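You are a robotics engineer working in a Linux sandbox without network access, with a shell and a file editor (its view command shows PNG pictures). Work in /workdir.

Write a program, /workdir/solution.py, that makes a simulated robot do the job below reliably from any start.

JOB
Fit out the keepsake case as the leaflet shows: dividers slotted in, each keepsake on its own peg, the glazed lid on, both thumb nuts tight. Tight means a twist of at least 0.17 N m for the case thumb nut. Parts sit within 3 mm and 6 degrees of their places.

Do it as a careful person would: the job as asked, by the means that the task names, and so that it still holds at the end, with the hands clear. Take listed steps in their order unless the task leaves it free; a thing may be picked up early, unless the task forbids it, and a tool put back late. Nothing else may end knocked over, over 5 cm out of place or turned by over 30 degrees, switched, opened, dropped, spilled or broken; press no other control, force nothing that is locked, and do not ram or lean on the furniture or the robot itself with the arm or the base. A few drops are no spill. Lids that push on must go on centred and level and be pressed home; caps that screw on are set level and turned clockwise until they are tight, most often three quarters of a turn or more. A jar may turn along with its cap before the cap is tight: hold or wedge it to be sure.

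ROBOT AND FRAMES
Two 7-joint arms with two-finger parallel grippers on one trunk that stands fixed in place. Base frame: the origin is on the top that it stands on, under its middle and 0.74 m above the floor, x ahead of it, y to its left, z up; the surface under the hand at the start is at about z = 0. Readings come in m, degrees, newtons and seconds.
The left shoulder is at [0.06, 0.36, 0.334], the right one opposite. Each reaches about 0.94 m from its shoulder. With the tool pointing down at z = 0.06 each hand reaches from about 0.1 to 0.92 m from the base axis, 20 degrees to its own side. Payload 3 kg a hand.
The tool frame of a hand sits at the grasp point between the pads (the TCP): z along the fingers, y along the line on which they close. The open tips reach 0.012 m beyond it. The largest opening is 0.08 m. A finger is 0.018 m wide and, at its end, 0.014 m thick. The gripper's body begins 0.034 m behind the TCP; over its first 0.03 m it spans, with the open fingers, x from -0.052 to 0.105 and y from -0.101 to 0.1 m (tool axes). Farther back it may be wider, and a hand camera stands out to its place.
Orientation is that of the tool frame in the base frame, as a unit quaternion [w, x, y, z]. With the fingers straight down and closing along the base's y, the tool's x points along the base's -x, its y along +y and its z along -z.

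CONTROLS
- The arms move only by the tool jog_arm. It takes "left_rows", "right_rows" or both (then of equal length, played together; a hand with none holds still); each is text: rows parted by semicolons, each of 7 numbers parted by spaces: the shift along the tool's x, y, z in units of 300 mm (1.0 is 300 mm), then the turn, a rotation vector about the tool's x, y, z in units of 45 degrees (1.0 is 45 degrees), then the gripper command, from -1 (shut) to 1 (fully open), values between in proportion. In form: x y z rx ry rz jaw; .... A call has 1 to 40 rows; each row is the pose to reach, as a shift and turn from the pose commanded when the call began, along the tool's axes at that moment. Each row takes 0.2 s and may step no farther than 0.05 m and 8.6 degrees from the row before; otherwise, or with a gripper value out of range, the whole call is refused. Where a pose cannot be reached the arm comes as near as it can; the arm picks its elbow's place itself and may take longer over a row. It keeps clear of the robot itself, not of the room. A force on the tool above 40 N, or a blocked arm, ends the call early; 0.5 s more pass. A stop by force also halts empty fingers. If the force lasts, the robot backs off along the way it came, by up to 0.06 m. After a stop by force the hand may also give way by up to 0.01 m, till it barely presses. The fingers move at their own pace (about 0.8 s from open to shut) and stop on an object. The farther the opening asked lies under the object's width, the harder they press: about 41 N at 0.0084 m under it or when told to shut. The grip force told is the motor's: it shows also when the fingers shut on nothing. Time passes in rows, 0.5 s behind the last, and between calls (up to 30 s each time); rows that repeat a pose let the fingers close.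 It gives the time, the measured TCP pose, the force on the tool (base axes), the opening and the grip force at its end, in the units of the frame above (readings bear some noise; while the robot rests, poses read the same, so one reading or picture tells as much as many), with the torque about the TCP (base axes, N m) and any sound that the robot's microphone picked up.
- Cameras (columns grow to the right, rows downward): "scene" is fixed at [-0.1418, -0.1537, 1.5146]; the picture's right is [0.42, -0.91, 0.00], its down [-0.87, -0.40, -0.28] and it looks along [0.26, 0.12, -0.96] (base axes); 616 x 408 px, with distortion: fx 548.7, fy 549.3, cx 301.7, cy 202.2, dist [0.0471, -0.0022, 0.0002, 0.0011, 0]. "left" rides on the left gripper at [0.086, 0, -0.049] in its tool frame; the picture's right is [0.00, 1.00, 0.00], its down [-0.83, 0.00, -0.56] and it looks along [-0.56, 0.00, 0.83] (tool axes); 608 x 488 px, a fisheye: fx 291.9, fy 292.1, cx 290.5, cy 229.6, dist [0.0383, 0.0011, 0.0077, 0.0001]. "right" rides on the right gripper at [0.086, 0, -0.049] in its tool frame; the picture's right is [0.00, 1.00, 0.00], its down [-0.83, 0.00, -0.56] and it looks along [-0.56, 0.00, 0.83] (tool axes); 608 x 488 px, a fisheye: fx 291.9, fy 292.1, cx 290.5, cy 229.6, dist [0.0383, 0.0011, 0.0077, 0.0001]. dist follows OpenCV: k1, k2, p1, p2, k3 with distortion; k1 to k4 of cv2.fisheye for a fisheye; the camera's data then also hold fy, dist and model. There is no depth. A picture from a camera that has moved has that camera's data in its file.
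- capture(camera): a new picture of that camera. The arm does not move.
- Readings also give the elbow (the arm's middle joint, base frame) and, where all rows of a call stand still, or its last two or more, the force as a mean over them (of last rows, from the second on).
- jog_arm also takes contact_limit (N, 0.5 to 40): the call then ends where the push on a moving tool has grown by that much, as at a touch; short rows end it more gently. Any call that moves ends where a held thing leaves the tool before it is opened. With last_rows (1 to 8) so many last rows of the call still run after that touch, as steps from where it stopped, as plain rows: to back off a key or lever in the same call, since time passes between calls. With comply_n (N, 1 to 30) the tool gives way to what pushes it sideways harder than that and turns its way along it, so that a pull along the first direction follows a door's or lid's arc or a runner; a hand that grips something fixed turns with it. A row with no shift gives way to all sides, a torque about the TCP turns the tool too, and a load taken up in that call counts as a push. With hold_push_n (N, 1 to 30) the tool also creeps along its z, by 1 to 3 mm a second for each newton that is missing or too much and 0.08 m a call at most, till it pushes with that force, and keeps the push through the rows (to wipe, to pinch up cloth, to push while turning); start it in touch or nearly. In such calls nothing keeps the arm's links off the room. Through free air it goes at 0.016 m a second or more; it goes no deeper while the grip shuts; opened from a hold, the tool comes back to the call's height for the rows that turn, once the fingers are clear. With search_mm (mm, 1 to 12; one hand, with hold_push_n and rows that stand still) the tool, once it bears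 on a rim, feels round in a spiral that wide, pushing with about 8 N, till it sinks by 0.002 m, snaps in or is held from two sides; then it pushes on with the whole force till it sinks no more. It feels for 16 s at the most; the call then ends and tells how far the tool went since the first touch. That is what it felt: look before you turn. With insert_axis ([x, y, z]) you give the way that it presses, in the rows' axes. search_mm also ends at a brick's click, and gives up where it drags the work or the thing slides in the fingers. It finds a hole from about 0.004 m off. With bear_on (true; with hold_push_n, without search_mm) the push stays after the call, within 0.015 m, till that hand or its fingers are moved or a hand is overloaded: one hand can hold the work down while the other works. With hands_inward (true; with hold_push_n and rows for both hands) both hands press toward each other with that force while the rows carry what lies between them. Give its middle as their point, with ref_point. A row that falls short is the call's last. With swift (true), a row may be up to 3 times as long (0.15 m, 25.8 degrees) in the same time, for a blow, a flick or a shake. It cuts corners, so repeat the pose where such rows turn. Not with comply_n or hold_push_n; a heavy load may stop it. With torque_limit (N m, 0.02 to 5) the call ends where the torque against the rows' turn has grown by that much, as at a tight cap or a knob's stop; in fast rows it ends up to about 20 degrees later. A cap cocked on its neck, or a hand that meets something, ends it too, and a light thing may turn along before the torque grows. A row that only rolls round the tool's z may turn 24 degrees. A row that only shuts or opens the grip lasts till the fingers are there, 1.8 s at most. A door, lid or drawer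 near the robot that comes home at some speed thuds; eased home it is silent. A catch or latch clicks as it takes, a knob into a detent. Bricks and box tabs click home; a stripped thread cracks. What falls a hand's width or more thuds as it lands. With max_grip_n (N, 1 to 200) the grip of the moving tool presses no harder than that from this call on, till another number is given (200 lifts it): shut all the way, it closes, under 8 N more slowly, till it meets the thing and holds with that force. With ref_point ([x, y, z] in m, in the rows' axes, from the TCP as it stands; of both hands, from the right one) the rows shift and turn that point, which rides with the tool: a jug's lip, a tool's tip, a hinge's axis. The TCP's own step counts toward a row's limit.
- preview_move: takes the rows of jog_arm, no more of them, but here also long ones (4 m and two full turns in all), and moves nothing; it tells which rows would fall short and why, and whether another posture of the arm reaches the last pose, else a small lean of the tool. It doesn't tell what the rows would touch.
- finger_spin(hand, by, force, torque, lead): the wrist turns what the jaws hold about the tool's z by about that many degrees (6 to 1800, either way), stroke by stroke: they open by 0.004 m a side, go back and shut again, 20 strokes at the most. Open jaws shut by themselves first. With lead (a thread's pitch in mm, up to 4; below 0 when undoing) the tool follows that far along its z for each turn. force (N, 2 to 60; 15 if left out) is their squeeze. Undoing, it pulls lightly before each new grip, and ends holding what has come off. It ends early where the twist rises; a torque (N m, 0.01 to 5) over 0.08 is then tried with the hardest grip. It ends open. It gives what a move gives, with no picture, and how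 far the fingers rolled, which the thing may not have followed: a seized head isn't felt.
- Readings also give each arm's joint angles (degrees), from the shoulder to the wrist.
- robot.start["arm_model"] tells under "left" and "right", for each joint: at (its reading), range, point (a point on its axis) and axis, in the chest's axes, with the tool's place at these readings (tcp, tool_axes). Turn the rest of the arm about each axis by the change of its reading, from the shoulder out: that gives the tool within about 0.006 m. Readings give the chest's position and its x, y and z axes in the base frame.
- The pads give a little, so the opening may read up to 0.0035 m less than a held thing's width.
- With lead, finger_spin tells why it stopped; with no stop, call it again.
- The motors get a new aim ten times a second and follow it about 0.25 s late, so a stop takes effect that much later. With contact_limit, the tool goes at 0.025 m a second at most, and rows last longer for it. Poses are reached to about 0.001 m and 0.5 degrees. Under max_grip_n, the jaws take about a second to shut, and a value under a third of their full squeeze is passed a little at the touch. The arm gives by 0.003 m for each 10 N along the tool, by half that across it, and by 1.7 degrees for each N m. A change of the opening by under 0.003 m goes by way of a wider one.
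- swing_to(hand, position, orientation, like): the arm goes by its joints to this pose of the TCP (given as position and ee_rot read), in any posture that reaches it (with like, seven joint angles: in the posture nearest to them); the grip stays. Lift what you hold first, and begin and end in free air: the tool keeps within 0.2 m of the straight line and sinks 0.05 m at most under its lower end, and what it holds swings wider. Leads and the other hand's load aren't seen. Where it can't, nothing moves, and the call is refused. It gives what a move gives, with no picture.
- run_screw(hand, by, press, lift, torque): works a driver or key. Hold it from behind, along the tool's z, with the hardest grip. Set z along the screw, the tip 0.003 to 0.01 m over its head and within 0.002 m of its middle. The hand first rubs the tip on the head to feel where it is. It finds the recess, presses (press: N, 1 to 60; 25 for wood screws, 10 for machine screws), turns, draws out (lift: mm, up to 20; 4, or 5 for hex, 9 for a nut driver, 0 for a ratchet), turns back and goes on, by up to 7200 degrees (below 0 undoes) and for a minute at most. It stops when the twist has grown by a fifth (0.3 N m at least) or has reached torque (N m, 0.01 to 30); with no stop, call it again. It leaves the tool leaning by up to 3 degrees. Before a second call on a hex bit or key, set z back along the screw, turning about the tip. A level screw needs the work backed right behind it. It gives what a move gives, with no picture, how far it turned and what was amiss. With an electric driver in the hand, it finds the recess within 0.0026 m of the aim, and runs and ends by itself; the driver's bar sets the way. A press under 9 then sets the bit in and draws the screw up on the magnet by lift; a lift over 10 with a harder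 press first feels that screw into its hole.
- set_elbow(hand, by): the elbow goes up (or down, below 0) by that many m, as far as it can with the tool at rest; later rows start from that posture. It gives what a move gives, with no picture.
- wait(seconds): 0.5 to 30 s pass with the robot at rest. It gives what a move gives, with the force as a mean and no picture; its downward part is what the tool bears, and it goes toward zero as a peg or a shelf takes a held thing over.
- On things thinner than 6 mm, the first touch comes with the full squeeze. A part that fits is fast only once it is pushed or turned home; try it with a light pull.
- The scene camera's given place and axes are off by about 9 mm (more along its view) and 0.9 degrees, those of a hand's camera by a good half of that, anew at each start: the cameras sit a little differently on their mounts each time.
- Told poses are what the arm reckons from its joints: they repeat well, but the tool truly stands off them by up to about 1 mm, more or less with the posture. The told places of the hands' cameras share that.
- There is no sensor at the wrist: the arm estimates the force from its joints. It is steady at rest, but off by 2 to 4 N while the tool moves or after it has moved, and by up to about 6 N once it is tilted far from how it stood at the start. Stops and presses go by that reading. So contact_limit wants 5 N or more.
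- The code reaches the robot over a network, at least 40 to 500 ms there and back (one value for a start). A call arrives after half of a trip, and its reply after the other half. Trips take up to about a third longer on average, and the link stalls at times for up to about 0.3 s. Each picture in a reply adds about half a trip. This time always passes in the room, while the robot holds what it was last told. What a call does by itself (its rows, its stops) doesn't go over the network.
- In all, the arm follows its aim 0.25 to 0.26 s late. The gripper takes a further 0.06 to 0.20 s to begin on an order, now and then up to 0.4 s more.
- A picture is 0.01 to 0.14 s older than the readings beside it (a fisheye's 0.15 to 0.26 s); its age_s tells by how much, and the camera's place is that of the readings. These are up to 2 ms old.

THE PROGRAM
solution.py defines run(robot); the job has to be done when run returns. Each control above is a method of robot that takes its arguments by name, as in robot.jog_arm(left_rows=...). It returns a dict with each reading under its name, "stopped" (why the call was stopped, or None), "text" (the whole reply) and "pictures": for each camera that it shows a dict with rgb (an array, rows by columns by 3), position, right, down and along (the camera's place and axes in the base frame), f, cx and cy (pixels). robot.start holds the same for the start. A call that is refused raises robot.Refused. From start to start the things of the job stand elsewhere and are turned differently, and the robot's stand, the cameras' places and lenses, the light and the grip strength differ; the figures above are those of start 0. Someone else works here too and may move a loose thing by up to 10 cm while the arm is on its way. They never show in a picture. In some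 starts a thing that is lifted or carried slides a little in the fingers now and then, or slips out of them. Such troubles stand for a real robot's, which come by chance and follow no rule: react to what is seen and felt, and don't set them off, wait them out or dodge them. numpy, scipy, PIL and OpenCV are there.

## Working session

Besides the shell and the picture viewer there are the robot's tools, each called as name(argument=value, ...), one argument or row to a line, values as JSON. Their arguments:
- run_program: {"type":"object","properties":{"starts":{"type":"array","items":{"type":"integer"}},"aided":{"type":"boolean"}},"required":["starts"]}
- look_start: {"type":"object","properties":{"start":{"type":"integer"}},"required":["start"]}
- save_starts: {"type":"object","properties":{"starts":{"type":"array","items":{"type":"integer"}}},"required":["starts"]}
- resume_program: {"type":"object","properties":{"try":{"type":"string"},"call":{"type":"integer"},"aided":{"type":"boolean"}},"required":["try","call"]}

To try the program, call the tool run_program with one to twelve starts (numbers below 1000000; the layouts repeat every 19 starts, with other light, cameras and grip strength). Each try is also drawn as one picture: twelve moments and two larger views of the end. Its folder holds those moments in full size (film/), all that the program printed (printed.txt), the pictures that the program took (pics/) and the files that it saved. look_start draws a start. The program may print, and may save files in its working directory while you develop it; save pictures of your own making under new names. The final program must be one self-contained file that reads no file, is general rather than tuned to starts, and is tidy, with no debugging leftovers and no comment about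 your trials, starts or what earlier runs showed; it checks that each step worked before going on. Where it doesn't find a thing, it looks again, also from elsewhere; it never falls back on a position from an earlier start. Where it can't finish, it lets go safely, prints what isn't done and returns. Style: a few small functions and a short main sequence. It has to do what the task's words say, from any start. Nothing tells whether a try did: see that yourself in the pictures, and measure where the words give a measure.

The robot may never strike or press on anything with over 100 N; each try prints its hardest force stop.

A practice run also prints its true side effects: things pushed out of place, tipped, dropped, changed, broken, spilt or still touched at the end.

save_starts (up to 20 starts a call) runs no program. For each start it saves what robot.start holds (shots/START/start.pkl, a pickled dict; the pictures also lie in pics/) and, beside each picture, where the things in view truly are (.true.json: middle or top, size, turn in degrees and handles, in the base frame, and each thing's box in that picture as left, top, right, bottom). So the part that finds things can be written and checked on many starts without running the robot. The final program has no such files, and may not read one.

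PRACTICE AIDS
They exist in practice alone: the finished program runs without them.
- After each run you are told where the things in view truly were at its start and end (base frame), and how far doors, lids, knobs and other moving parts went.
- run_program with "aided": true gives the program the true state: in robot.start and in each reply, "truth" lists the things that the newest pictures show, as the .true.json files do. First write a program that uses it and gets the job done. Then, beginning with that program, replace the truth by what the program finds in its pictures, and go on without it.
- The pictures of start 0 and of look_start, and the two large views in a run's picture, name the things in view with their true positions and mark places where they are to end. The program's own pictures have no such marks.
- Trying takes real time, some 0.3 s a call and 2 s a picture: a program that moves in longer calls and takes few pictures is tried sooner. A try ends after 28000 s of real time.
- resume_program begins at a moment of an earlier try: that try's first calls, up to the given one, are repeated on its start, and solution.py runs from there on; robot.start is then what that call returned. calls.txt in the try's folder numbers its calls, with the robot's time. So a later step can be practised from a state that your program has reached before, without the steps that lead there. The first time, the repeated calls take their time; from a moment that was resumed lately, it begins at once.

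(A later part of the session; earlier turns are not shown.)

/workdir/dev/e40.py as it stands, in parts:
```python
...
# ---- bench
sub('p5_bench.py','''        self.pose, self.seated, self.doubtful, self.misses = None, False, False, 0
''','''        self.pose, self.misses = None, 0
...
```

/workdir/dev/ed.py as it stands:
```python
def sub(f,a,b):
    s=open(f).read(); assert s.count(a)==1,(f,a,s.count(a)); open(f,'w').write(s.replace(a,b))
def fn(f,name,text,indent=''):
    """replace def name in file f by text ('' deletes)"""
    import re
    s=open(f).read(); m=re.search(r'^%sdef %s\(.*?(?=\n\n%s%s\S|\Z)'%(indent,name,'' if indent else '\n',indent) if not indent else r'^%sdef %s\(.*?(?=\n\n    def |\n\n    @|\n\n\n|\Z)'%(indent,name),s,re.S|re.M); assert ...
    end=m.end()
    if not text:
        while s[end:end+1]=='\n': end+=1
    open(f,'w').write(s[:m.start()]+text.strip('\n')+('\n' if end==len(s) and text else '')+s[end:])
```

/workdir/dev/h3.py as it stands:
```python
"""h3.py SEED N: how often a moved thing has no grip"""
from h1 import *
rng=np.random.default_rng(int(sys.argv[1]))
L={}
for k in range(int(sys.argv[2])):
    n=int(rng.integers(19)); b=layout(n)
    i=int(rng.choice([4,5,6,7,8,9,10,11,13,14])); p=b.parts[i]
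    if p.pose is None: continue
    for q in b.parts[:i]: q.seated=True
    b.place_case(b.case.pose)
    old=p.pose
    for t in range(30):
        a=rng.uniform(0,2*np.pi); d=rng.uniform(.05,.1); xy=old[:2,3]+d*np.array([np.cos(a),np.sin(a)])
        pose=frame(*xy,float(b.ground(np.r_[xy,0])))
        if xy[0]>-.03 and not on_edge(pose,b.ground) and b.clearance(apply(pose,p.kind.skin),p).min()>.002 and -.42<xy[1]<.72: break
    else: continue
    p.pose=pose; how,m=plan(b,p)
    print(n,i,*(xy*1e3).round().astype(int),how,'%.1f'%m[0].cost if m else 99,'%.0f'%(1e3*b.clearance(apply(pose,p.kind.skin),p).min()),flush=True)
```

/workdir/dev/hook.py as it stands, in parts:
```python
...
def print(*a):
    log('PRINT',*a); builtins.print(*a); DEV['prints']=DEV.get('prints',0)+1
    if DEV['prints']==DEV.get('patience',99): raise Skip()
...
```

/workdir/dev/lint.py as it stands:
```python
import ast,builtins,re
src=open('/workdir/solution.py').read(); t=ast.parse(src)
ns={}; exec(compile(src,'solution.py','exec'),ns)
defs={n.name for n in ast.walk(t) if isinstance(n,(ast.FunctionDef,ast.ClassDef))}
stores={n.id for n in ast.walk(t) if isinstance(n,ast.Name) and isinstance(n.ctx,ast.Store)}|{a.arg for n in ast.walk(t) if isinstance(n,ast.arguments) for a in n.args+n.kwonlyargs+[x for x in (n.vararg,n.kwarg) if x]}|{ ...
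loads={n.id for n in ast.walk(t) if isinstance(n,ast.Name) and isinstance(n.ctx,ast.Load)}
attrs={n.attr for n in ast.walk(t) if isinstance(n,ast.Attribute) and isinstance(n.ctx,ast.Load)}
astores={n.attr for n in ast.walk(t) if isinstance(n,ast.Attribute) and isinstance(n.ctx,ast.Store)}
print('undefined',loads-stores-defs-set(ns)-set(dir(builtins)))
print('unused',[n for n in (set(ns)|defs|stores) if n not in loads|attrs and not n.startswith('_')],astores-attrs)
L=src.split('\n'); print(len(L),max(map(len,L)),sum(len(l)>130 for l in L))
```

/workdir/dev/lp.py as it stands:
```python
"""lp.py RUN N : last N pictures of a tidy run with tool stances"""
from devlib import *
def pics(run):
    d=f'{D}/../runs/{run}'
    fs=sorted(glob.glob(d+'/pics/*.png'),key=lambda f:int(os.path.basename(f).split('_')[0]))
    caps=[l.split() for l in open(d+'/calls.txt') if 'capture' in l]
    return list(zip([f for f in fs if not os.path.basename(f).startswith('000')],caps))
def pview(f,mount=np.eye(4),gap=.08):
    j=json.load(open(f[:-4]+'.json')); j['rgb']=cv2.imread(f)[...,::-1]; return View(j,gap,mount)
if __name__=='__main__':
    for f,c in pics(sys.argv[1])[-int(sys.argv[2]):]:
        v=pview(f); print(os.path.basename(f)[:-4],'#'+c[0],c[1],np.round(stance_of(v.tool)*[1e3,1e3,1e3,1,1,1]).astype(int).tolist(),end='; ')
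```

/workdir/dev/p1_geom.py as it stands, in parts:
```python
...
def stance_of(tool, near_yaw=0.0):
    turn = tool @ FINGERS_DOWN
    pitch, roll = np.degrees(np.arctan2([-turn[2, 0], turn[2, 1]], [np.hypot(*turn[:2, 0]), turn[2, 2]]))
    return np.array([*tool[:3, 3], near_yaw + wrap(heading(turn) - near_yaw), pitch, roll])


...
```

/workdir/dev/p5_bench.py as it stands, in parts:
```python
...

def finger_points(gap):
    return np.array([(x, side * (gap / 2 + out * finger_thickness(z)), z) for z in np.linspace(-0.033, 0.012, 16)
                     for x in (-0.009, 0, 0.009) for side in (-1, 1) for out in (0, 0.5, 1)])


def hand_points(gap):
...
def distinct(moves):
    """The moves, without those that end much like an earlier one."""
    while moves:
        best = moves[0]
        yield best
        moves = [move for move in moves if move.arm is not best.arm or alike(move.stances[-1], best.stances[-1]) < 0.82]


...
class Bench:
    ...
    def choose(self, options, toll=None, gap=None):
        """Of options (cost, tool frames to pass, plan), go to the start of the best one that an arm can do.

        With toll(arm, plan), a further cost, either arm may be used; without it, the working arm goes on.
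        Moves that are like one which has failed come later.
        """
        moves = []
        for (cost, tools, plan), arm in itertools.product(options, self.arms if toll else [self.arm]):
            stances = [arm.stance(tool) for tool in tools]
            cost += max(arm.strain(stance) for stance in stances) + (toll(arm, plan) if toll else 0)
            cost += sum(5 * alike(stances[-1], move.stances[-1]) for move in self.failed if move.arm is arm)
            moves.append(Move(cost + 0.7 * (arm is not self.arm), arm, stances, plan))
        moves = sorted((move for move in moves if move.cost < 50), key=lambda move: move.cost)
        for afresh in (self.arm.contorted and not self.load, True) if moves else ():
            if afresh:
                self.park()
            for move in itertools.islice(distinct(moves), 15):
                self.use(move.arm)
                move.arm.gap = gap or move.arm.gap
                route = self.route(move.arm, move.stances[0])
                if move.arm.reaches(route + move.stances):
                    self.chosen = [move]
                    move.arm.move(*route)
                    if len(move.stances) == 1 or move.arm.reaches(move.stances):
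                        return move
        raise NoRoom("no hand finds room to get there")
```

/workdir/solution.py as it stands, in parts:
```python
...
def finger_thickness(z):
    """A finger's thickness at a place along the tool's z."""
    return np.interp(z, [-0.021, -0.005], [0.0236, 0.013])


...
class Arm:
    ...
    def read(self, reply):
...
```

```bash
cd /workdir/dev; export OMP_NUM_THREADS=1 OPENBLAS_NUM_THREADS=1
python - <<'E'
from devlib import *
old=finger_points(.03)
from ed import *
fn('p5_bench.py','finger_points','''
def finger_points(gap):
    z, x, side, out = np.meshgrid(np.linspace(-0.033, 0.012, 16), (-0.009, 0, 0.009), (-1, 1), (0, 0.5, 1), indexing="ij")
    return np.stack([x, side * (gap / 2 + out * finger_thickness(z)), z], axis=-1).reshape(-1, 3)
''')
sub('p5_bench.py','itertools.islice(distinct(moves), 15)','itertools.islice(distinct(moves), 25)')
exec(open('p5_bench.py').read()); print(np.abs(finger_points(.03)-old).max())
E
cat p[0-9]_*.py > ../solution.py; python lint.py; mkdir -p bak/038; cp p[0-9]_*.py bak/038/; diff <(cat bak/036/p*.py) ../solution.py
python -c "print({s:s%19 for s in range(3000,3021)})"; (nice -n 19 python h3.py 7 500 > /tmp/mc7.txt 2>&1 &)
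```

```text
0.0
undefined set()
unused ['run'] set()
1453 130 0
25a26,29
> class NoRoom(Trouble):
>     """No hand can get to where it is wanted."""
> 
> 
199c203,204
< MAST = Assembly((Turned((52, 0), (52, 30), (25, 31), (25, 600)), frame(-0.02)), (Block((-20, 0, 120, 50, 0, 115)), frame()))
---
> MAST = [(Turned((50, 0), (50, 43), (42, 44), (42, 87)), frame()), (Block((-12, 0, 180, 56, 87, 112)), frame()),
>         (Turned((25, 112), (25, 600)), frame(-0.02))]
749c754
< # The arms keep the hands out of these zones round their bases and round the mast.
---
> # The arms keep the hands, all but the fingers, out of these zones round their bases and round the mast.
753a759,763
> def finger_points(gap):
>     z, x, side, out = np.meshgrid(np.linspace(-0.033, 0.012, 16), (-0.009, 0, 0.009), (-1, 1), (0, 0.5, 1), indexing="ij")
>     return np.stack([x, side * (gap / 2 + out * finger_thickness(z)), z], axis=-1).reshape(-1, 3)
> 
> 
755,757c765
<     fingers = [(x, side * (gap / 2 + out * finger_thickness(z)), z) for z in np.linspace(-0.033, 0.012, 16)
<                for x in (-0.009, 0, 0.009) for side in (-1, 1) for out in (0, 0.5, 1)]
<     return np.vstack([fingers, HAND_BODY])
---
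>     return np.vstack([finger_points(gap), HAND_BODY])
795c803
<         self.fixtures = [(MAST, frame()), *[(ARM_BASE, frame(*arm.shoulder)) for arm in self.arms]]
---
>         self.fixtures = MAST + [(ARM_BASE, frame(*arm.shoulder)) for arm in self.arms]
829c837
<     def room(self, points, without=None):
---
>     def room(self, points, without=None, zoned=True):
833c841
<         outside = min(zone.distance(points - middle).min() for zone, middle in self.zones)
---
>         outside = min(zone.distance(points - middle).min() for zone, middle in self.zones) if zoned else np.inf
838,840c846,851
<         points = hand_points(gap)
<         room = self.room(np.vstack([apply(tool, points) for tool in tools]), without)
<         return 4 * np.exp(-room / 0.006) if room > MM else np.inf
---
>         room = np.inf
>         for points, zoned in ((HAND_BODY, True), (finger_points(gap), False)):
>             room = min(room, self.room(np.vstack([apply(tool, points) for tool in tools]), without, zoned))
>             if room <= MM:
>                 return np.inf
>         return 4 * np.exp(-room / 0.006)
844c855,856
<         return self.room(np.linspace((part.pose @ part.kind.middle)[:3, 3], (tool @ CAMERA_MOUNT)[:3, 3], 30), part) < 0.012
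---
>         line = np.linspace((part.pose @ part.kind.middle)[:3, 3], (tool @ CAMERA_MOUNT)[:3, 3], 30)
>         return self.clearance(line, part).min() < 0.012
895c907
<             for move in itertools.islice(distinct(moves), 15):
---
>             for move in itertools.islice(distinct(moves), 25):
904c916
<         raise Trouble("no hand finds room to get there")
---
>         raise NoRoom("no hand finds room to get there")
935c947
<             if not kind.round or bench.room(spot[None, :3, 3]) > 4 * MM and on_table(spot, sights))
---
>             if not kind.round or bench.clearance(spot[:3, 3]) > 4 * MM and on_table(spot, sights))
1059c1071
< PAD_SPOTS = np.array([(0, 3), (3, 5), (4, 8), (2, 9.5)]) * MM
---
> PAD_SPOTS = np.array([(0, 3), (3, 5), (4, 8), (2, 9.5)]) * MM  # how far down and ahead of the TCP the pads meet a thing
1091a1104,1109
> def sweeping_grips(part):
>     """The same with the open hand off to one side, so that a fingertip sweeps the part out of its nook as they shut."""
>     for (cost, grip), side in itertools.product(slanted_grips(part), (-1, 1)):
>         yield cost, grip @ frame(y=side * (OPEN - part.kind.gap) / 2)
> 
> 
1106a1125,1129
> def any_grip(bench, part, grips, gap):
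>     """Bring either hand to the start of the best of the grips, and return that."""
>     return bench.choose(itertools.islice(grip_options(bench, part, grips, gap), 250), either_arm, gap).plan
> 
> 
1122,1123c1145,1147
<     options = itertools.islice(grip_options(bench, part, slanted_grips(part), gap + 0.006), 250)
<     return bench.choose(options, either_arm, gap + 0.006).plan, False
---
>     with suppress(NoRoom):
>         return any_grip(bench, part, slanted_grips(part), gap + 0.006), False
>     return any_grip(bench, part, sweeping_grips(part), OPEN), False
1162c1186,1187
<     bench.in_hand = frame(y=-(in_hand @ grip)[1, 3]) @ in_hand
---
>     pinched = frame(z=part.kind.waist) if part.kind.round else grip
>     bench.in_hand = frame(y=-(in_hand @ pinched)[1, 3]) @ in_hand
{3000: 17, 3001: 18, 3002: 0, 3003: 1, 3004: 2, 3005: 3, 3006: 4, 3007: 5, 3008: 6, 3009: 7, 3010: 8, 3011: 9, 3012: 10, 3013: 11, 3014: 12, 3015: 13, 3016: 14, 3017: 15, 3018: 16, 3019: 17, 3020: 18}
```

```bash
cd /workdir/runs; grep -hc "search" 037_*/log.txt | tr '\n' ' '; grep -E "search.*(BAD|NONE)" 037_*/log.txt | cut -c1-190
```

```text
20 19 19 19 19 23 17 25 24 
```

run_program(
  starts=[3001,3003,3005,3007,3008,3009,3011,3013,3015,3017,3018,3019],
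)

```text
start 3001: the program ran to its end; ended at 1450 s after 641 calls; force stops 0; side effects: none; picture: runs/038_start3001/film.png
truly, at the start (base frame, m): keepsake case middle [0.407, 0.015, 0.046], turned -90.0 degrees; long divider middle [0.289, 0.015, 0.022], turned -90.0 degrees; short divider middle [0.242, 0.095, 0.022], turned -90.0 degrees; short divider middle [0.242, -0.065, 0.022], turned -90.0 degrees; short divider middle [0.197, 0.015, 0.022], turned -90.0 degrees; urchin shell middle [0.397, -0.173, 0.02], turned 55.0 degrees; pine cone middle [0.536, -0.261, 0.019], turned -138.0 degrees; thread reel middle [0.503, -0.171, 0.025], turned -41.0 degrees; table bell middle [0.474, -0.321, 0.027], turned 122.0 degrees; bottle cork middle [0.24, -0.214, 0.027], turned 128.0 degrees; chess pawn middle [0.108, -0.04, 0.019], turned 151.0 degrees; toy lighthouse middle [0.254, -0.384, 0.019], turned -68.0 degrees; painted egg middle [0.219, -0.158, 0.026], turned 116.0 degrees; glazed case lid middle [0.356, 0.344, 0.017], turned -6.0 degrees; case thumb nut middle [0.097, -0.185, 0.005], turned 57.0 degrees; case thumb nut middle [0.091, -0.116, 0.005], turned -68.0 degrees
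truly, at the end (base frame, m): keepsake case middle [0.402, 0.016, 0.046], turned -90.0 degrees; long divider middle [0.402, 0.016, 0.03], turned -90.0 degrees; short divider middle [0.402, 0.016, 0.03], turned 0.0 degrees; short divider middle [0.402, 0.078, 0.03], turned 180.0 degrees; short divider middle [0.401, -0.046, 0.03], turned 180.0 degrees; urchin shell middle [0.433, 0.109, 0.028], turned 70.0 degrees; pine cone middle [0.433, 0.047, 0.036], turned 11.0 degrees; thread reel middle [0.433, -0.015, 0.033], turned 5.0 degrees; table bell middle [0.432, -0.078, 0.035], turned 123.0 degrees; bottle cork middle [0.371, 0.109, 0.035], turned 172.0 degrees; chess pawn middle [0.372, 0.047, 0.036], turned -103.0 degrees; toy lighthouse middle [0.371, -0.015, 0.036], turned -54.0 degrees; painted egg middle [0.371, -0.077, 0.034], turned 174.0 degrees; glazed case lid middle [0.402, 0.015, 0.067], turned -90.0 degrees; case thumb nut middle [0.403, 0.149, 0.08], turned 94.0 degrees; case thumb nut middle [0.401, -0.117, 0.08], turned -90.0 degrees
The case is fitted out.

start 3003: the program ran to its end; ended at 1562 s after 792 calls; force stops 0; side effects: none; picture: runs/038_start3003/film.png
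truly, at the start (base frame, m): keepsake case middle [0.407, 0.215, 0.046], turned -90.0 degrees; long divider middle [0.289, 0.215, 0.022], turned -90.0 degrees; short divider middle [0.242, 0.295, 0.022], turned -90.0 degrees; short divider middle [0.242, 0.135, 0.022], turned -90.0 degrees; short divider middle [0.197, 0.215, 0.022], turned -90.0 degrees; urchin shell middle [0.177, 0.061, 0.02], turned -147.0 degrees; pine cone middle [0.256, -0.163, 0.011], turned -4.0 degrees; thread reel middle [0.336, -0.019, 0.025], turned -112.0 degrees; table bell middle [0.601, -0.055, 0.018], turned 38.0 degrees; bottle cork middle [0.394, -0.127, 0.027], turned -153.0 degrees; toy lighthouse middle [0.462, -0.033, 0.028], turned 38.0 degrees; painted egg middle [0.503, -0.128, 0.026], turned 119.0 degrees; glazed case lid middle [0.347, 0.475, 0.017], turned 0.0 degrees; case thumb nut middle [0.383, -0.037, 0.014], turned 80.0 degrees; case thumb nut middle [0.252, -0.08, 0.014], turned -105.0 degrees; keepsake leaflet middle [0.63, 0.215, 0.133], turned -90.0 degrees
truly, at the end (base frame, m): keepsake case middle [0.401, 0.213, 0.046], turned -90.0 degrees; long divider middle [0.401, 0.213, 0.03], turned -90.0 degrees; short divider middle [0.402, 0.151, 0.03], turned 0.0 degrees; short divider middle [0.401, 0.274, 0.03], turned 0.0 degrees; short divider middle [0.401, 0.213, 0.03], turned 0.0 degrees; urchin shell middle [0.432, 0.305, 0.028], turned -163.0 degrees; pine cone middle [0.432, 0.243, 0.036], turned 27.0 degrees; thread reel middle [0.433, 0.182, 0.033], turned -54.0 degrees; table bell middle [0.433, 0.12, 0.035], turned 28.0 degrees; bottle cork middle [0.37, 0.306, 0.035], turned -79.0 degrees; chess pawn middle [0.37, 0.244, 0.036], turned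 -156.0 degrees; toy lighthouse middle [0.371, 0.181, 0.036], turned 98.0 degrees; painted egg middle [0.371, 0.119, 0.034], turned 163.0 degrees; glazed case lid middle [0.401, 0.213, 0.067], turned -90.0 degrees; case thumb nut middle [0.402, 0.08, 0.08], turned 11.0 degrees; case thumb nut middle [0.4, 0.346, 0.08], turned -58.0 degrees
pine cone: it is not where it was
The case is fitted out.

start 3005: the program ran to its end; ended at 1355 s after 691 calls; force stops 0; side effects: none; picture: runs/038_start3005/film.png
truly, at the start (base frame, m): keepsake case middle [0.407, 0.115, 0.046], turned -90.0 degrees; long divider middle [0.289, 0.115, 0.022], turned -90.0 degrees; short divider middle [0.242, 0.195, 0.022], turned -90.0 degrees; short divider middle [0.242, 0.035, 0.022], turned -90.0 degrees; short divider middle [0.197, 0.115, 0.022], turned -90.0 degrees; urchin shell middle [0.508, -0.154, 0.02], turned -78.0 degrees; pine cone middle [0.139, -0.051, 0.019], turned -170.0 degrees; thread reel middle [0.349, -0.228, 0.025], turned 172.0 degrees; table bell middle [0.472, -0.252, 0.022], turned 12.0 degrees; bottle cork middle [0.276, -0.265, 0.018], turned -54.0 degrees; chess pawn middle [0.175, -0.278, 0.019], turned -83.0 degrees; toy lighthouse middle [0.234, -0.059, 0.028], turned -145.0 degrees; painted egg middle [0.12, 0.031, 0.017], turned 102.0 degrees; glazed case lid middle [0.304, 0.354, 0.017], turned 2.0 degrees; case thumb nut middle [0.273, -0.131, 0.014], turned -16.0 degrees; case thumb nut middle [0.157, -0.112, 0.005], turned 94.0 degrees
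truly, at the end (base frame, m): keepsake case middle [0.398, 0.114, 0.046], turned -91.0 degrees; long divider middle [0.398, 0.114, 0.03], turned -91.0 degrees; short divider middle [0.398, 0.114, 0.03], turned -1.0 degrees; short divider middle [0.398, 0.176, 0.03], turned 0.0 degrees; short divider middle [0.397, 0.052, 0.03], turned 179.0 degrees; urchin shell middle [0.429, 0.207, 0.028], turned -36.0 degrees; pine cone middle [0.429, 0.145, 0.036], turned -111.0 degrees; thread reel middle [0.428, 0.082, 0.033], turned -54.0 degrees; table bell middle [0.427, 0.021, 0.035], turned 13.0 degrees; bottle cork middle [0.368, 0.207, 0.035], turned -56.0 degrees; chess pawn middle [0.367, 0.146, 0.036], turned 6.0 degrees; toy lighthouse middle [0.367, 0.084, 0.036], turned -86.0 degrees; painted egg middle [0.366, 0.021, 0.034], turned 175.0 degrees; glazed case lid middle [0.398, 0.114, 0.067], turned 90.0 degrees; case thumb nut middle [0.399, 0.247, 0.08], turned -22.0 degrees; case thumb nut middle [0.396, -0.019, 0.08], turned 160.0 degrees
The case is fitted out.

start 3007: the program ran to its end; ended at 1772 s after 748 calls; force stops 0; side effects: none; picture: runs/038_start3007/film.png
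truly, at the start (base frame, m): keepsake case middle [0.407, 0.115, 0.046], turned -90.0 degrees; long divider middle [0.289, 0.115, 0.022], turned -90.0 degrees; short divider middle [0.242, 0.195, 0.022], turned -90.0 degrees; short divider middle [0.242, 0.035, 0.022], turned -90.0 degrees; short divider middle [0.197, 0.115, 0.022], turned -90.0 degrees; urchin shell middle [0.092, -0.218, 0.011], turned 141.0 degrees; pine cone middle [0.317, -0.075, 0.028], turned -17.0 degrees; thread reel middle [0.214, -0.228, 0.025], turned 88.0 degrees; table bell middle [0.613, -0.175, 0.018], turned -93.0 degrees; bottle cork middle [0.518, -0.132, 0.027], turned -21.0 degrees; chess pawn middle [0.127, -0.063, 0.019], turned -146.0 degrees; toy lighthouse middle [0.449, -0.231, 0.028], turned 19.0 degrees; painted egg middle [0.31, -0.271, 0.017], turned 113.0 degrees; glazed case lid middle [0.299, 0.461, 0.017], turned -27.0 degrees; case thumb nut middle [0.161, 0.095, 0.01], turned -24.0 degrees; case thumb nut middle [0.113, 0.144, 0.005], turned -37.0 degrees
truly, at the end (base frame, m): keepsake case middle [0.403, 0.111, 0.046], turned -90.0 degrees; long divider middle [0.403, 0.111, 0.03], turned -89.0 degrees; short divider middle [0.404, 0.049, 0.03], turned 0.0 degrees; short divider middle [0.403, 0.111, 0.03], turned 1.0 degrees; short divider middle [0.403, 0.172, 0.03], turned -180.0 degrees; urchin shell middle [0.433, 0.204, 0.028], turned -170.0 degrees; pine cone middle [0.434, 0.142, 0.036], turned 74.0 degrees; thread reel middle [0.434, 0.08, 0.033], turned -151.0 degrees; table bell middle [0.435, 0.018, 0.035], turned -68.0 degrees; bottle cork middle [0.371, 0.203, 0.035], turned 37.0 degrees; chess pawn middle [0.372, 0.141, 0.036], turned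 -145.0 degrees; toy lighthouse middle [0.373, 0.08, 0.036], turned 94.0 degrees; painted egg middle [0.373, 0.018, 0.034], turned 171.0 degrees; glazed case lid middle [0.403, 0.111, 0.067], turned -90.0 degrees; case thumb nut middle [0.402, 0.244, 0.08], turned -84.0 degrees; case thumb nut middle [0.404, -0.022, 0.08], turned -89.0 degrees
The case is fitted out.

start 3008: the program ran to its end; ended at 1415 s after 681 calls; force stops 0; side effects: none; picture: runs/038_start3008/film.png
truly, at the start (base frame, m): keepsake case middle [0.421, 0.202, 0.046], turned -95.0 degrees; long divider middle [0.289, 0.215, 0.022], turned -90.0 degrees; short divider middle [0.242, 0.295, 0.022], turned -90.0 degrees; short divider middle [0.242, 0.135, 0.022], turned -90.0 degrees; short divider middle [0.197, 0.215, 0.022], turned -90.0 degrees; urchin shell middle [0.114, 0.152, 0.011], turned -3.0 degrees; pine cone middle [0.418, -0.222, 0.019], turned -101.0 degrees; thread reel middle [0.296, 0.041, 0.025], turned 73.0 degrees; table bell middle [0.398, -0.022, 0.027], turned 36.0 degrees; bottle cork middle [0.496, -0.089, 0.027], turned 40.0 degrees; chess pawn middle [0.58, -0.029, 0.019], turned 81.0 degrees; toy lighthouse middle [0.489, -0.042, 0.028], turned -84.0 degrees; painted egg middle [0.074, -0.038, 0.017], turned -113.0 degrees; glazed case lid middle [0.3, 0.557, 0.017], turned 5.0 degrees; case thumb nut middle [0.111, 0.243, 0.005], turned 171.0 degrees; case thumb nut middle [0.288, -0.141, 0.011], turned 120.0 degrees
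truly, at the end (base frame, m): keepsake case middle [0.417, 0.201, 0.046], turned -94.0 degrees; long divider middle [0.417, 0.201, 0.03], turned -94.0 degrees; short divider middle [0.413, 0.139, 0.03], turned -4.0 degrees; short divider middle [0.422, 0.263, 0.03], turned -4.0 degrees; short divider middle [0.418, 0.201, 0.03], turned -4.0 degrees; urchin shell middle [0.454, 0.292, 0.028], turned 8.0 degrees; pine cone middle [0.45, 0.23, 0.036], turned 1.0 degrees; thread reel middle [0.447, 0.168, 0.033], turned 142.0 degrees; table bell middle [0.442, 0.106, 0.035], turned 47.0 degrees; bottle cork middle [0.393, 0.296, 0.035], turned 52.0 degrees; chess pawn middle [0.389, 0.234, 0.036], turned 108.0 degrees; toy lighthouse middle [0.385, 0.173, 0.036], turned -28.0 degrees; painted egg middle [0.38, 0.11, 0.034], turned -103.0 degrees; glazed case lid middle [0.417, 0.201, 0.067], turned -94.0 degrees; case thumb nut middle [0.408, 0.069, 0.08], turned 152.0 degrees; case thumb nut middle [0.426, 0.334, 0.08], turned 129.0 degrees
The case is fitted out.

start 3009: the program ran to its end; ended at 1740 s after 793 calls; force stops 1, the hardest at 40 N; side effects: none; picture: runs/038_start3009/film.png
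truly, at the start (base frame, m): keepsake case middle [0.407, 0.215, 0.046], turned -90.0 degrees; long divider middle [0.289, 0.215, 0.022], turned -90.0 degrees; short divider middle [0.242, 0.295, 0.022], turned -90.0 degrees; short divider middle [0.242, 0.135, 0.022], turned -90.0 degrees; short divider middle [0.197, 0.215, 0.022], turned -90.0 degrees; urchin shell middle [0.589, -0.084, 0.011], turned -168.0 degrees; pine cone middle [0.265, -0.128, 0.028], turned 176.0 degrees; thread reel middle [0.127, -0.027, 0.013], turned -101.0 degrees; table bell middle [0.247, -0.172, 0.018], turned -100.0 degrees; bottle cork middle [0.185, -0.133, 0.027], turned -91.0 degrees; chess pawn middle [0.22, 0.035, 0.028], turned 51.0 degrees; toy lighthouse middle [0.515, -0.119, 0.028], turned 159.0 degrees; painted egg middle [0.152, 0.25, 0.017], turned -76.0 degrees; glazed case lid middle [0.386, 0.544, 0.017], turned -64.0 degrees; case thumb nut middle [0.118, -0.113, 0.005], turned -60.0 degrees; case thumb nut middle [0.09, 0.214, 0.005], turned -16.0 degrees
truly, at the end (base frame, m): keepsake case middle [0.397, 0.229, 0.046], turned -88.0 degrees; long divider middle [0.397, 0.229, 0.03], turned -88.0 degrees; short divider middle [0.4, 0.167, 0.03], turned -178.0 degrees; short divider middle [0.397, 0.229, 0.03], turned 2.0 degrees; short divider middle [0.395, 0.291, 0.03], turned 2.0 degrees; urchin shell middle [0.424, 0.323, 0.028], turned -166.0 degrees; pine cone middle [0.427, 0.261, 0.036], turned -48.0 degrees; thread reel middle [0.428, 0.199, 0.033], turned -17.0 degrees; table bell middle [0.431, 0.137, 0.035], turned -99.0 degrees; bottle cork middle [0.363, 0.32, 0.035], turned 15.0 degrees; chess pawn middle [0.365, 0.259, 0.036], turned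 98.0 degrees; toy lighthouse middle [0.367, 0.197, 0.036], turned -169.0 degrees; painted egg middle [0.369, 0.134, 0.034], turned -28.0 degrees; glazed case lid middle [0.397, 0.229, 0.067], turned -88.0 degrees; case thumb nut middle [0.402, 0.096, 0.08], turned -61.0 degrees; case thumb nut middle [0.392, 0.362, 0.08], turned 85.0 degrees
No look from there: the right hand did not get through
The case is fitted out.

start 3011: the program ran to its end; ended at 1328 s after 682 calls; force stops 0; side effects: none; picture: runs/038_start3011/film.png
truly, at the start (base frame, m): keepsake case middle [0.407, 0.215, 0.046], turned -90.0 degrees; long divider middle [0.289, 0.215, 0.022], turned -90.0 degrees; short divider middle [0.242, 0.295, 0.022], turned -90.0 degrees; short divider middle [0.242, 0.135, 0.022], turned -90.0 degrees; short divider middle [0.197, 0.215, 0.022], turned -90.0 degrees; urchin shell middle [0.269, -0.13, 0.02], turned 120.0 degrees; pine cone middle [0.2, 0.028, 0.028], turned 160.0 degrees; thread reel middle [0.11, 0.069, 0.016], turned 63.0 degrees; table bell middle [0.597, -0.126, 0.018], turned -60.0 degrees; bottle cork middle [0.148, -0.033, 0.013], turned -103.0 degrees; chess pawn middle [0.3, 0.037, 0.028], turned -153.0 degrees; toy lighthouse middle [0.341, -0.073, 0.028], turned 108.0 degrees; painted egg middle [0.131, 0.175, 0.017], turned 74.0 degrees; glazed case lid middle [0.367, 0.503, 0.017], turned -176.0 degrees; case thumb nut middle [0.338, -0.125, 0.014], turned -109.0 degrees; case thumb nut middle [0.411, -0.118, 0.014], turned -114.0 degrees
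truly, at the end (base frame, m): keepsake case middle [0.403, 0.213, 0.046], turned -91.0 degrees; long divider middle [0.404, 0.213, 0.03], turned -91.0 degrees; short divider middle [0.403, 0.151, 0.03], turned -1.0 degrees; short divider middle [0.404, 0.275, 0.03], turned -1.0 degrees; short divider middle [0.404, 0.213, 0.03], turned -1.0 degrees; urchin shell middle [0.435, 0.306, 0.028], turned -153.0 degrees; pine cone middle [0.435, 0.243, 0.036], turned -66.0 degrees; thread reel middle [0.433, 0.182, 0.033], turned 100.0 degrees; table bell middle [0.433, 0.12, 0.035], turned 13.0 degrees; bottle cork middle [0.374, 0.306, 0.035], turned 158.0 degrees; chess pawn middle [0.373, 0.244, 0.036], turned -125.0 degrees; toy lighthouse middle [0.372, 0.183, 0.036], turned 152.0 degrees; painted egg middle [0.371, 0.121, 0.034], turned 41.0 degrees; glazed case lid middle [0.403, 0.213, 0.067], turned 89.0 degrees; case thumb nut middle [0.405, 0.346, 0.08], turned -73.0 degrees; case thumb nut middle [0.401, 0.08, 0.08], turned -95.0 degrees
The case is fitted out.

start 3013: the program ran to its end; ended at 1160 s after 617 calls; force stops 0; side effects: none; picture: runs/038_start3013/film.png
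truly, at the start (base frame, m): keepsake case middle [0.407, 0.215, 0.046], turned -90.0 degrees; long divider middle [0.289, 0.215, 0.022], turned -90.0 degrees; short divider middle [0.242, 0.295, 0.022], turned -90.0 degrees; short divider middle [0.242, 0.135, 0.022], turned -90.0 degrees; short divider middle [0.197, 0.215, 0.022], turned -90.0 degrees; urchin shell middle [0.294, -0.182, 0.011], turned -57.0 degrees; pine cone middle [0.2, -0.162, 0.019], turned -21.0 degrees; thread reel middle [0.242, -0.062, 0.025], turned 47.0 degrees; table bell middle [0.19, 0.11, 0.027], turned 32.0 degrees; bottle cork middle [0.55, -0.096, 0.018], turned -162.0 degrees; chess pawn middle [0.188, -0.097, 0.028], turned -152.0 degrees; toy lighthouse middle [0.454, -0.014, 0.028], turned -36.0 degrees; painted egg middle [0.409, -0.109, 0.026], turned 112.0 degrees; glazed case lid middle [0.288, 0.536, 0.017], turned 150.0 degrees; case thumb nut middle [0.43, -0.177, 0.005], turned 146.0 degrees; case thumb nut middle [0.352, -0.175, 0.005], turned -77.0 degrees
truly, at the end (base frame, m): keepsake case middle [0.405, 0.216, 0.046], turned -89.0 degrees; long divider middle [0.405, 0.216, 0.03], turned -89.0 degrees; short divider middle [0.406, 0.154, 0.03], turned 1.0 degrees; short divider middle [0.405, 0.278, 0.03], turned 0.0 degrees; short divider middle [0.405, 0.215, 0.03], turned 1.0 degrees; urchin shell middle [0.435, 0.309, 0.028], turned 34.0 degrees; pine cone middle [0.435, 0.247, 0.036], turned 84.0 degrees; thread reel middle [0.437, 0.185, 0.033], turned 123.0 degrees; table bell middle [0.436, 0.123, 0.035], turned -12.0 degrees; bottle cork middle [0.374, 0.308, 0.035], turned -116.0 degrees; chess pawn middle [0.376, 0.24, 0.027], turned -79.0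 degrees; toy lighthouse middle [0.454, -0.014, 0.028], turned -36.0 degrees; painted egg middle [0.409, -0.109, 0.026], turned 112.0 degrees; glazed case lid middle [0.288, 0.536, 0.017], turned 150.0 degrees; case thumb nut middle [0.43, -0.177, 0.005], turned 146.0 degrees; case thumb nut middle [0.352, -0.175, 0.005], turned -77.0 degrees
chess pawn: it does not sit in its place
Stopped: the chess pawn could not be put in its place
Not done: chess pawn, toy lighthouse, painted egg, lid, thumb nut, thumb nut

start 3015: the program ran to its end; ended at 1307 s after 662 calls; force stops 0; side effects: none; picture: runs/038_start3015/film.png
truly, at the start (base frame, m): keepsake case middle [0.407, 0.165, 0.046], turned -90.0 degrees; long divider middle [0.289, 0.165, 0.022], turned -90.0 degrees; short divider middle [0.242, 0.245, 0.022], turned -90.0 degrees; short divider middle [0.242, 0.085, 0.022], turned -90.0 degrees; short divider middle [0.197, 0.165, 0.022], turned -90.0 degrees; urchin shell middle [0.18, -0.008, 0.02], turned 90.0 degrees; pine cone middle [0.059, 0.061, 0.019], turned -43.0 degrees; thread reel middle [0.348, -0.054, 0.025], turned 9.0 degrees; table bell middle [0.515, -0.114, 0.027], turned 95.0 degrees; bottle cork middle [0.466, -0.008, 0.027], turned 96.0 degrees; chess pawn middle [0.2, -0.154, 0.028], turned 45.0 degrees; toy lighthouse middle [0.249, -0.218, 0.019], turned 138.0 degrees; painted egg middle [0.123, 0.111, 0.017], turned 7.0 degrees; glazed case lid middle [0.294, 0.449, 0.017], turned 173.0 degrees; case thumb nut middle [0.103, 0.249, 0.005], turned -17.0 degrees; case thumb nut middle [0.165, -0.217, 0.005], turned 144.0 degrees
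truly, at the end (base frame, m): keepsake case middle [0.397, 0.175, 0.046], turned -88.0 degrees; long divider middle [0.397, 0.174, 0.03], turned -88.0 degrees; short divider middle [0.4, 0.113, 0.03], turned 2.0 degrees; short divider middle [0.397, 0.174, 0.03], turned 2.0 degrees; short divider middle [0.394, 0.236, 0.03], turned 2.0 degrees; urchin shell middle [0.424, 0.269, 0.028], turned 92.0 degrees; pine cone middle [0.426, 0.207, 0.036], turned -41.0 degrees; thread reel middle [0.429, 0.145, 0.033], turned 104.0 degrees; table bell middle [0.431, 0.084, 0.035], turned 98.0 degrees; bottle cork middle [0.362, 0.266, 0.035], turned 113.0 degrees; chess pawn middle [0.364, 0.204, 0.036], turned 63.0 degrees; toy lighthouse middle [0.367, 0.143, 0.036], turned -125.0 degrees; painted egg middle [0.369, 0.081, 0.034], turned 38.0 degrees; glazed case lid middle [0.397, 0.175, 0.067], turned 92.0 degrees; case thumb nut middle [0.402, 0.042, 0.08], turned -57.0 degrees; case thumb nut middle [0.391, 0.308, 0.08], turned 172.0 degrees
The case is fitted out.

start 3017: the program ran to its end; ended at 1703 s after 794 calls; force stops 0; side effects: none; picture: runs/038_start3017/film.png
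truly, at the start (base frame, m): keepsake case middle [0.357, 0.065, 0.046], turned -90.0 degrees; long divider middle [0.239, 0.065, 0.022], turned -90.0 degrees; short divider middle [0.192, 0.145, 0.022], turned -90.0 degrees; short divider middle [0.192, -0.015, 0.022], turned -90.0 degrees; short divider middle [0.147, 0.065, 0.022], turned -90.0 degrees; urchin shell middle [0.267, -0.154, 0.02], turned -15.0 degrees; pine cone middle [0.204, -0.317, 0.011], turned -15.0 degrees; thread reel middle [0.132, -0.249, 0.025], turned -1.0 degrees; table bell middle [0.423, -0.353, 0.018], turned -163.0 degrees; bottle cork middle [0.359, -0.271, 0.027], turned -170.0 degrees; chess pawn middle [0.052, -0.08, 0.019], turned 139.0 degrees; toy lighthouse middle [0.338, -0.209, 0.028], turned 21.0 degrees; painted egg middle [0.522, -0.259, 0.017], turned -50.0 degrees; glazed case lid middle [0.264, 0.41, 0.017], turned -58.0 degrees; case thumb nut middle [0.316, -0.325, 0.005], turned 125.0 degrees; case thumb nut middle [0.077, 0.196, 0.005], turned 146.0 degrees
truly, at the end (base frame, m): keepsake case middle [0.353, 0.066, 0.046], turned -91.0 degrees; long divider middle [0.353, 0.067, 0.03], turned -91.0 degrees; short divider middle [0.353, 0.067, 0.03], turned -1.0 degrees; short divider middle [0.352, 0.005, 0.03], turned 179.0 degrees; short divider middle [0.354, 0.129, 0.03], turned -1.0 degrees; urchin shell middle [0.385, 0.159, 0.028], turned 12.0 degrees; pine cone middle [0.383, 0.097, 0.036], turned -18.0 degrees; thread reel middle [0.383, 0.035, 0.033], turned -1.0 degrees; table bell middle [0.382, -0.027, 0.035], turned -148.0 degrees; bottle cork middle [0.323, 0.16, 0.035], turned -110.0 degrees; chess pawn middle [0.322, 0.098, 0.036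], turned -163.0 degrees; toy lighthouse middle [0.322, 0.036, 0.036], turned 7.0 degrees; painted egg middle [0.321, -0.026, 0.034], turned 38.0 degrees; glazed case lid middle [0.353, 0.067, 0.067], turned -91.0 degrees; case thumb nut middle [0.352, -0.067, 0.08], turned 114.0 degrees; case thumb nut middle [0.354, 0.199, 0.08], turned 148.0 degrees
pine cone: the left hand did not get through
The hand does not come free: the left hand did not get through
The case is fitted out.

start 3018: the program ran to its end; ended at 1557 s after 704 calls; force stops 0; side effects: none; picture: runs/038_start3018/film.png
truly, at the start (base frame, m): keepsake case middle [0.432, 0.086, 0.046], turned 96.0 degrees; long divider middle [0.289, 0.115, 0.022], turned -90.0 degrees; short divider middle [0.242, 0.195, 0.022], turned -90.0 degrees; short divider middle [0.242, 0.035, 0.022], turned -90.0 degrees; short divider middle [0.197, 0.115, 0.022], turned -90.0 degrees; urchin shell middle [0.605, -0.175, 0.011], turned 12.0 degrees; pine cone middle [0.297, -0.092, 0.028], turned -93.0 degrees; thread reel middle [0.299, -0.14, 0.025], turned -104.0 degrees; table bell middle [0.205, -0.283, 0.018], turned 103.0 degrees; bottle cork middle [0.263, -0.261, 0.018], turned 164.0 degrees; chess pawn middle [0.457, -0.178, 0.028], turned 10.0 degrees; toy lighthouse middle [0.363, -0.229, 0.028], turned -107.0 degrees; painted egg middle [0.194, -0.005, 0.026], turned -24.0 degrees; glazed case lid middle [0.36, 0.429, 0.017], turned 34.0 degrees; case thumb nut middle [0.092, -0.059, 0.005], turned -135.0 degrees; case thumb nut middle [0.221, -0.208, 0.014], turned 136.0 degrees
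truly, at the end (base frame, m): keepsake case middle [0.422, 0.093, 0.046], turned 96.0 degrees; long divider middle [0.423, 0.093, 0.03], turned -84.0 degrees; short divider middle [0.429, 0.032, 0.03], turned -174.0 degrees; short divider middle [0.417, 0.155, 0.03], turned -174.0 degrees; short divider middle [0.423, 0.094, 0.03], turned -174.0 degrees; urchin shell middle [0.444, 0.189, 0.028], turned 121.0 degrees; pine cone middle [0.451, 0.127, 0.036], turned -146.0 degrees; thread reel middle [0.457, 0.065, 0.033], turned 172.0 degrees; table bell middle [0.463, 0.005, 0.035], turned 170.0 degrees; bottle cork middle [0.383, 0.183, 0.035], turned -142.0 degrees; chess pawn middle [0.389, 0.121, 0.036], turned 47.0 degrees; toy lighthouse middle [0.395, 0.06, 0.036], turned -132.0 degrees; painted egg middle [0.402, -0.002, 0.034], turned 118.0 degrees; glazed case lid middle [0.423, 0.093, 0.067], turned -84.0 degrees; case thumb nut middle [0.436, -0.039, 0.08], turned -66.0 degrees; case thumb nut middle [0.409, 0.226, 0.08], turned 162.0 degrees
urchin shell: it is not where it was
lid: it slipped out of the fingers
thumb nut: the right hand did not get through
The case is fitted out.

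start 3019: the program ran to its end; ended at 1495 s after 753 calls; force stops 0; side effects: none; picture: runs/038_start3019/film.png
truly, at the start (base frame, m): keepsake case middle [0.407, 0.215, 0.046], turned -90.0 degrees; long divider middle [0.289, 0.215, 0.022], turned -90.0 degrees; short divider middle [0.242, 0.295, 0.022], turned -90.0 degrees; short divider middle [0.242, 0.135, 0.022], turned -90.0 degrees; short divider middle [0.197, 0.215, 0.022], turned -90.0 degrees; urchin shell middle [0.211, 0.033, 0.02], turned -127.0 degrees; pine cone middle [0.078, -0.054, 0.019], turned 75.0 degrees; thread reel middle [0.114, 0.103, 0.016], turned -144.0 degrees; table bell middle [0.42, -0.131, 0.027], turned 170.0 degrees; bottle cork middle [0.577, -0.054, 0.018], turned -99.0 degrees; chess pawn middle [0.226, -0.161, 0.019], turned -105.0 degrees; toy lighthouse middle [0.55, -0.088, 0.011], turned -86.0 degrees; painted egg middle [0.101, 0.205, 0.017], turned 174.0 degrees; glazed case lid middle [0.346, 0.559, 0.017], turned -48.0 degrees; case thumb nut middle [0.058, 0.07, 0.005], turned 39.0 degrees; case thumb nut middle [0.21, -0.113, 0.014], turned 2.0 degrees
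truly, at the end (base frame, m): keepsake case middle [0.4, 0.227, 0.046], turned -88.0 degrees; long divider middle [0.401, 0.227, 0.03], turned -88.0 degrees; short divider middle [0.403, 0.165, 0.03], turned 2.0 degrees; short divider middle [0.399, 0.288, 0.03], turned 4.0 degrees; short divider middle [0.4, 0.227, 0.03], turned 2.0 degrees; urchin shell middle [0.428, 0.322, 0.028], turned -109.0 degrees; pine cone middle [0.43, 0.259, 0.036], turned 170.0 degrees; thread reel middle [0.432, 0.198, 0.033], turned -98.0 degrees; table bell middle [0.435, 0.135, 0.035], turned -171.0 degrees; bottle cork middle [0.365, 0.319, 0.035], turned -7.0 degrees; chess pawn middle [0.368, 0.258, 0.036], turned -104.0 degrees; toy lighthouse middle [0.371, 0.196, 0.036], turned 135.0 degrees; painted egg middle [0.372, 0.133, 0.034], turned 174.0 degrees; glazed case lid middle [0.4, 0.227, 0.067], turned -88.0 degrees; case thumb nut middle [0.405, 0.095, 0.08], turned 31.0 degrees; case thumb nut middle [0.395, 0.36, 0.08], turned 72.0 degrees
The case is fitted out.
```

```bash
cd /workdir/dev; export OMP_NUM_THREADS=1; cat /tmp/mc7.txt | awk '{print $5}' | sort | uniq -c; python - <<'E'
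from lp import *
Pp=pics('038_start3013'); rows=[]
for f,c in Pp:
    v=pview(f); s=stance_of(v.tool)
    if 380<int(c[0])<470: print(os.path.basename(f),c[:2],np.round(s*[1e3,1e3,1e3,1,1,1],1).tolist())
E
sed -n 380,450p ../runs/038_start3013/calls.txt | tr '\n' ';'
```

```text
     74 
      9 NONE
    425 direct
     58 slant
      3 sweep
433_left.png ['389', '748.9'] [374.7, 246.5, 98.5, -74.4, 0.2, -0.0]
441_left.png ['397', '763.5'] [374.4, 246.2, 110.8, -74.4, 0.2, -0.0]
446_left.png ['401', '770.9'] [375.9, 245.9, 106.7, 59.8, 0.0, 0.3]
460_left.png ['415', '782.6'] [374.9, 245.2, 105.9, -90.2, 0.0, -0.1]
464_left.png ['419', '789.1'] [422.1, 273.4, 186.7, -150.0, -20.2, 0.0]
470_left.png ['425', '801.6'] [360.7, 549.2, 240.8, 29.8, 24.8, 0.1]
474_left.png ['429', '806.7'] [520.2, 479.2, 240.1, -0.3, -0.1, 0.1]
479_left.png ['433', '811.4'] [420.6, 219.6, 219.6, -29.8, 25.2, 0.2]
483_left.png ['437', '817.3'] [200.6, 79.3, 219.7, -79.8, 14.8, -0.0]
489_right.png ['443', '830.1'] [539.6, -281.0, 217.9, 45.1, 0.2, -0.4]
493_right.png ['447', '835.6'] [399.5, -301.2, 220.8, 0.2, 25.2, -0.2]
497_right.png ['451', '840.9'] [418.1, -0.7, 218.9, 29.8, 25.4, -0.2]
501_right.png ['455', '846.9'] [200.7, -81.0, 219.4, 80.2, 15.2, -0.0]
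506_right.png ['459', '861.5'] [652.1, -424.5, 100.1, -0.1, -32.1, 0.2]
510_right.png ['463', '865.9'] [649.5, -424.8, 165.7, -0.1, -20.1, -0.1]
514_right.png ['467', '870.2'] [651.5, -424.6, 100.8, 0.2, -31.9, -0.3]
380 735.0 s jog_arm;381 737.6 s jog_arm;382 739.1 s jog_arm;383 740.7 s jog_arm;384 742.2 s jog_arm;385 742.7 s preview_move;386 746.9 s jog_arm;387 747.2 s preview_move;388 748.6 s wait;389 748.9 s capture;390 751.6 s jog_arm;391 755.3 s jog_arm;392 756.8 s jog_arm;393 758.4 s jog_arm;394 760.0 s jog_arm;395 761.8 s jog_arm;396 763.2 s wait;397 763.5 s capture;398 764.5 s preview_move;399 769.2 s jog_arm;400 770.5 s wait;401 770.9 s capture;402 772.0 s preview_move;403 772.4 s preview_move;404 772.7 s preview_move;405 773.1 s preview_move;406 773.5 s preview_move;407 773.8 s preview_move;408 774.2 s preview_move;409 774.6 s preview_move;410 775.0 s preview_move;411 775.4 s preview_move;412 775.7 s preview_move;413 780.9 s jog_arm;414 782.2 s wait;415 782.6 s capture;416 783.9 s preview_move;417 787.4 s jog_arm;418 788.7 s wait;419 789.1 s capture;420 790.6 s wait;421 792.2 s jog_arm;422 792.6 s preview_move;423 799.9 s jog_arm;424 801.2 s wait;425 801.6 s capture;426 802.1 s preview_move;427 805.0 s jog_arm;428 806.3 s wait;429 806.7 s capture;430 807.2 s preview_move;431 809.7 s jog_arm;432 811.0 s wait;433 811.4 s capture;434 811.9 s preview_move;435 815.6 s jog_arm;436 816.9 s wait;437 817.3 s capture;438 823.7 s jog_arm;439 824.9 s swing_to;440 825.3 s preview_move;441 828.4 s jog_arm;442 829.7 s wait;443 830.1 s capture;444 830.6 s preview_move;445 833.9 s jog_arm;446 835.2 s wait;447 835.6 s capture;448 836.1 s preview_move;449 839.2 s jog_arm;450 840.5 s wait;
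```

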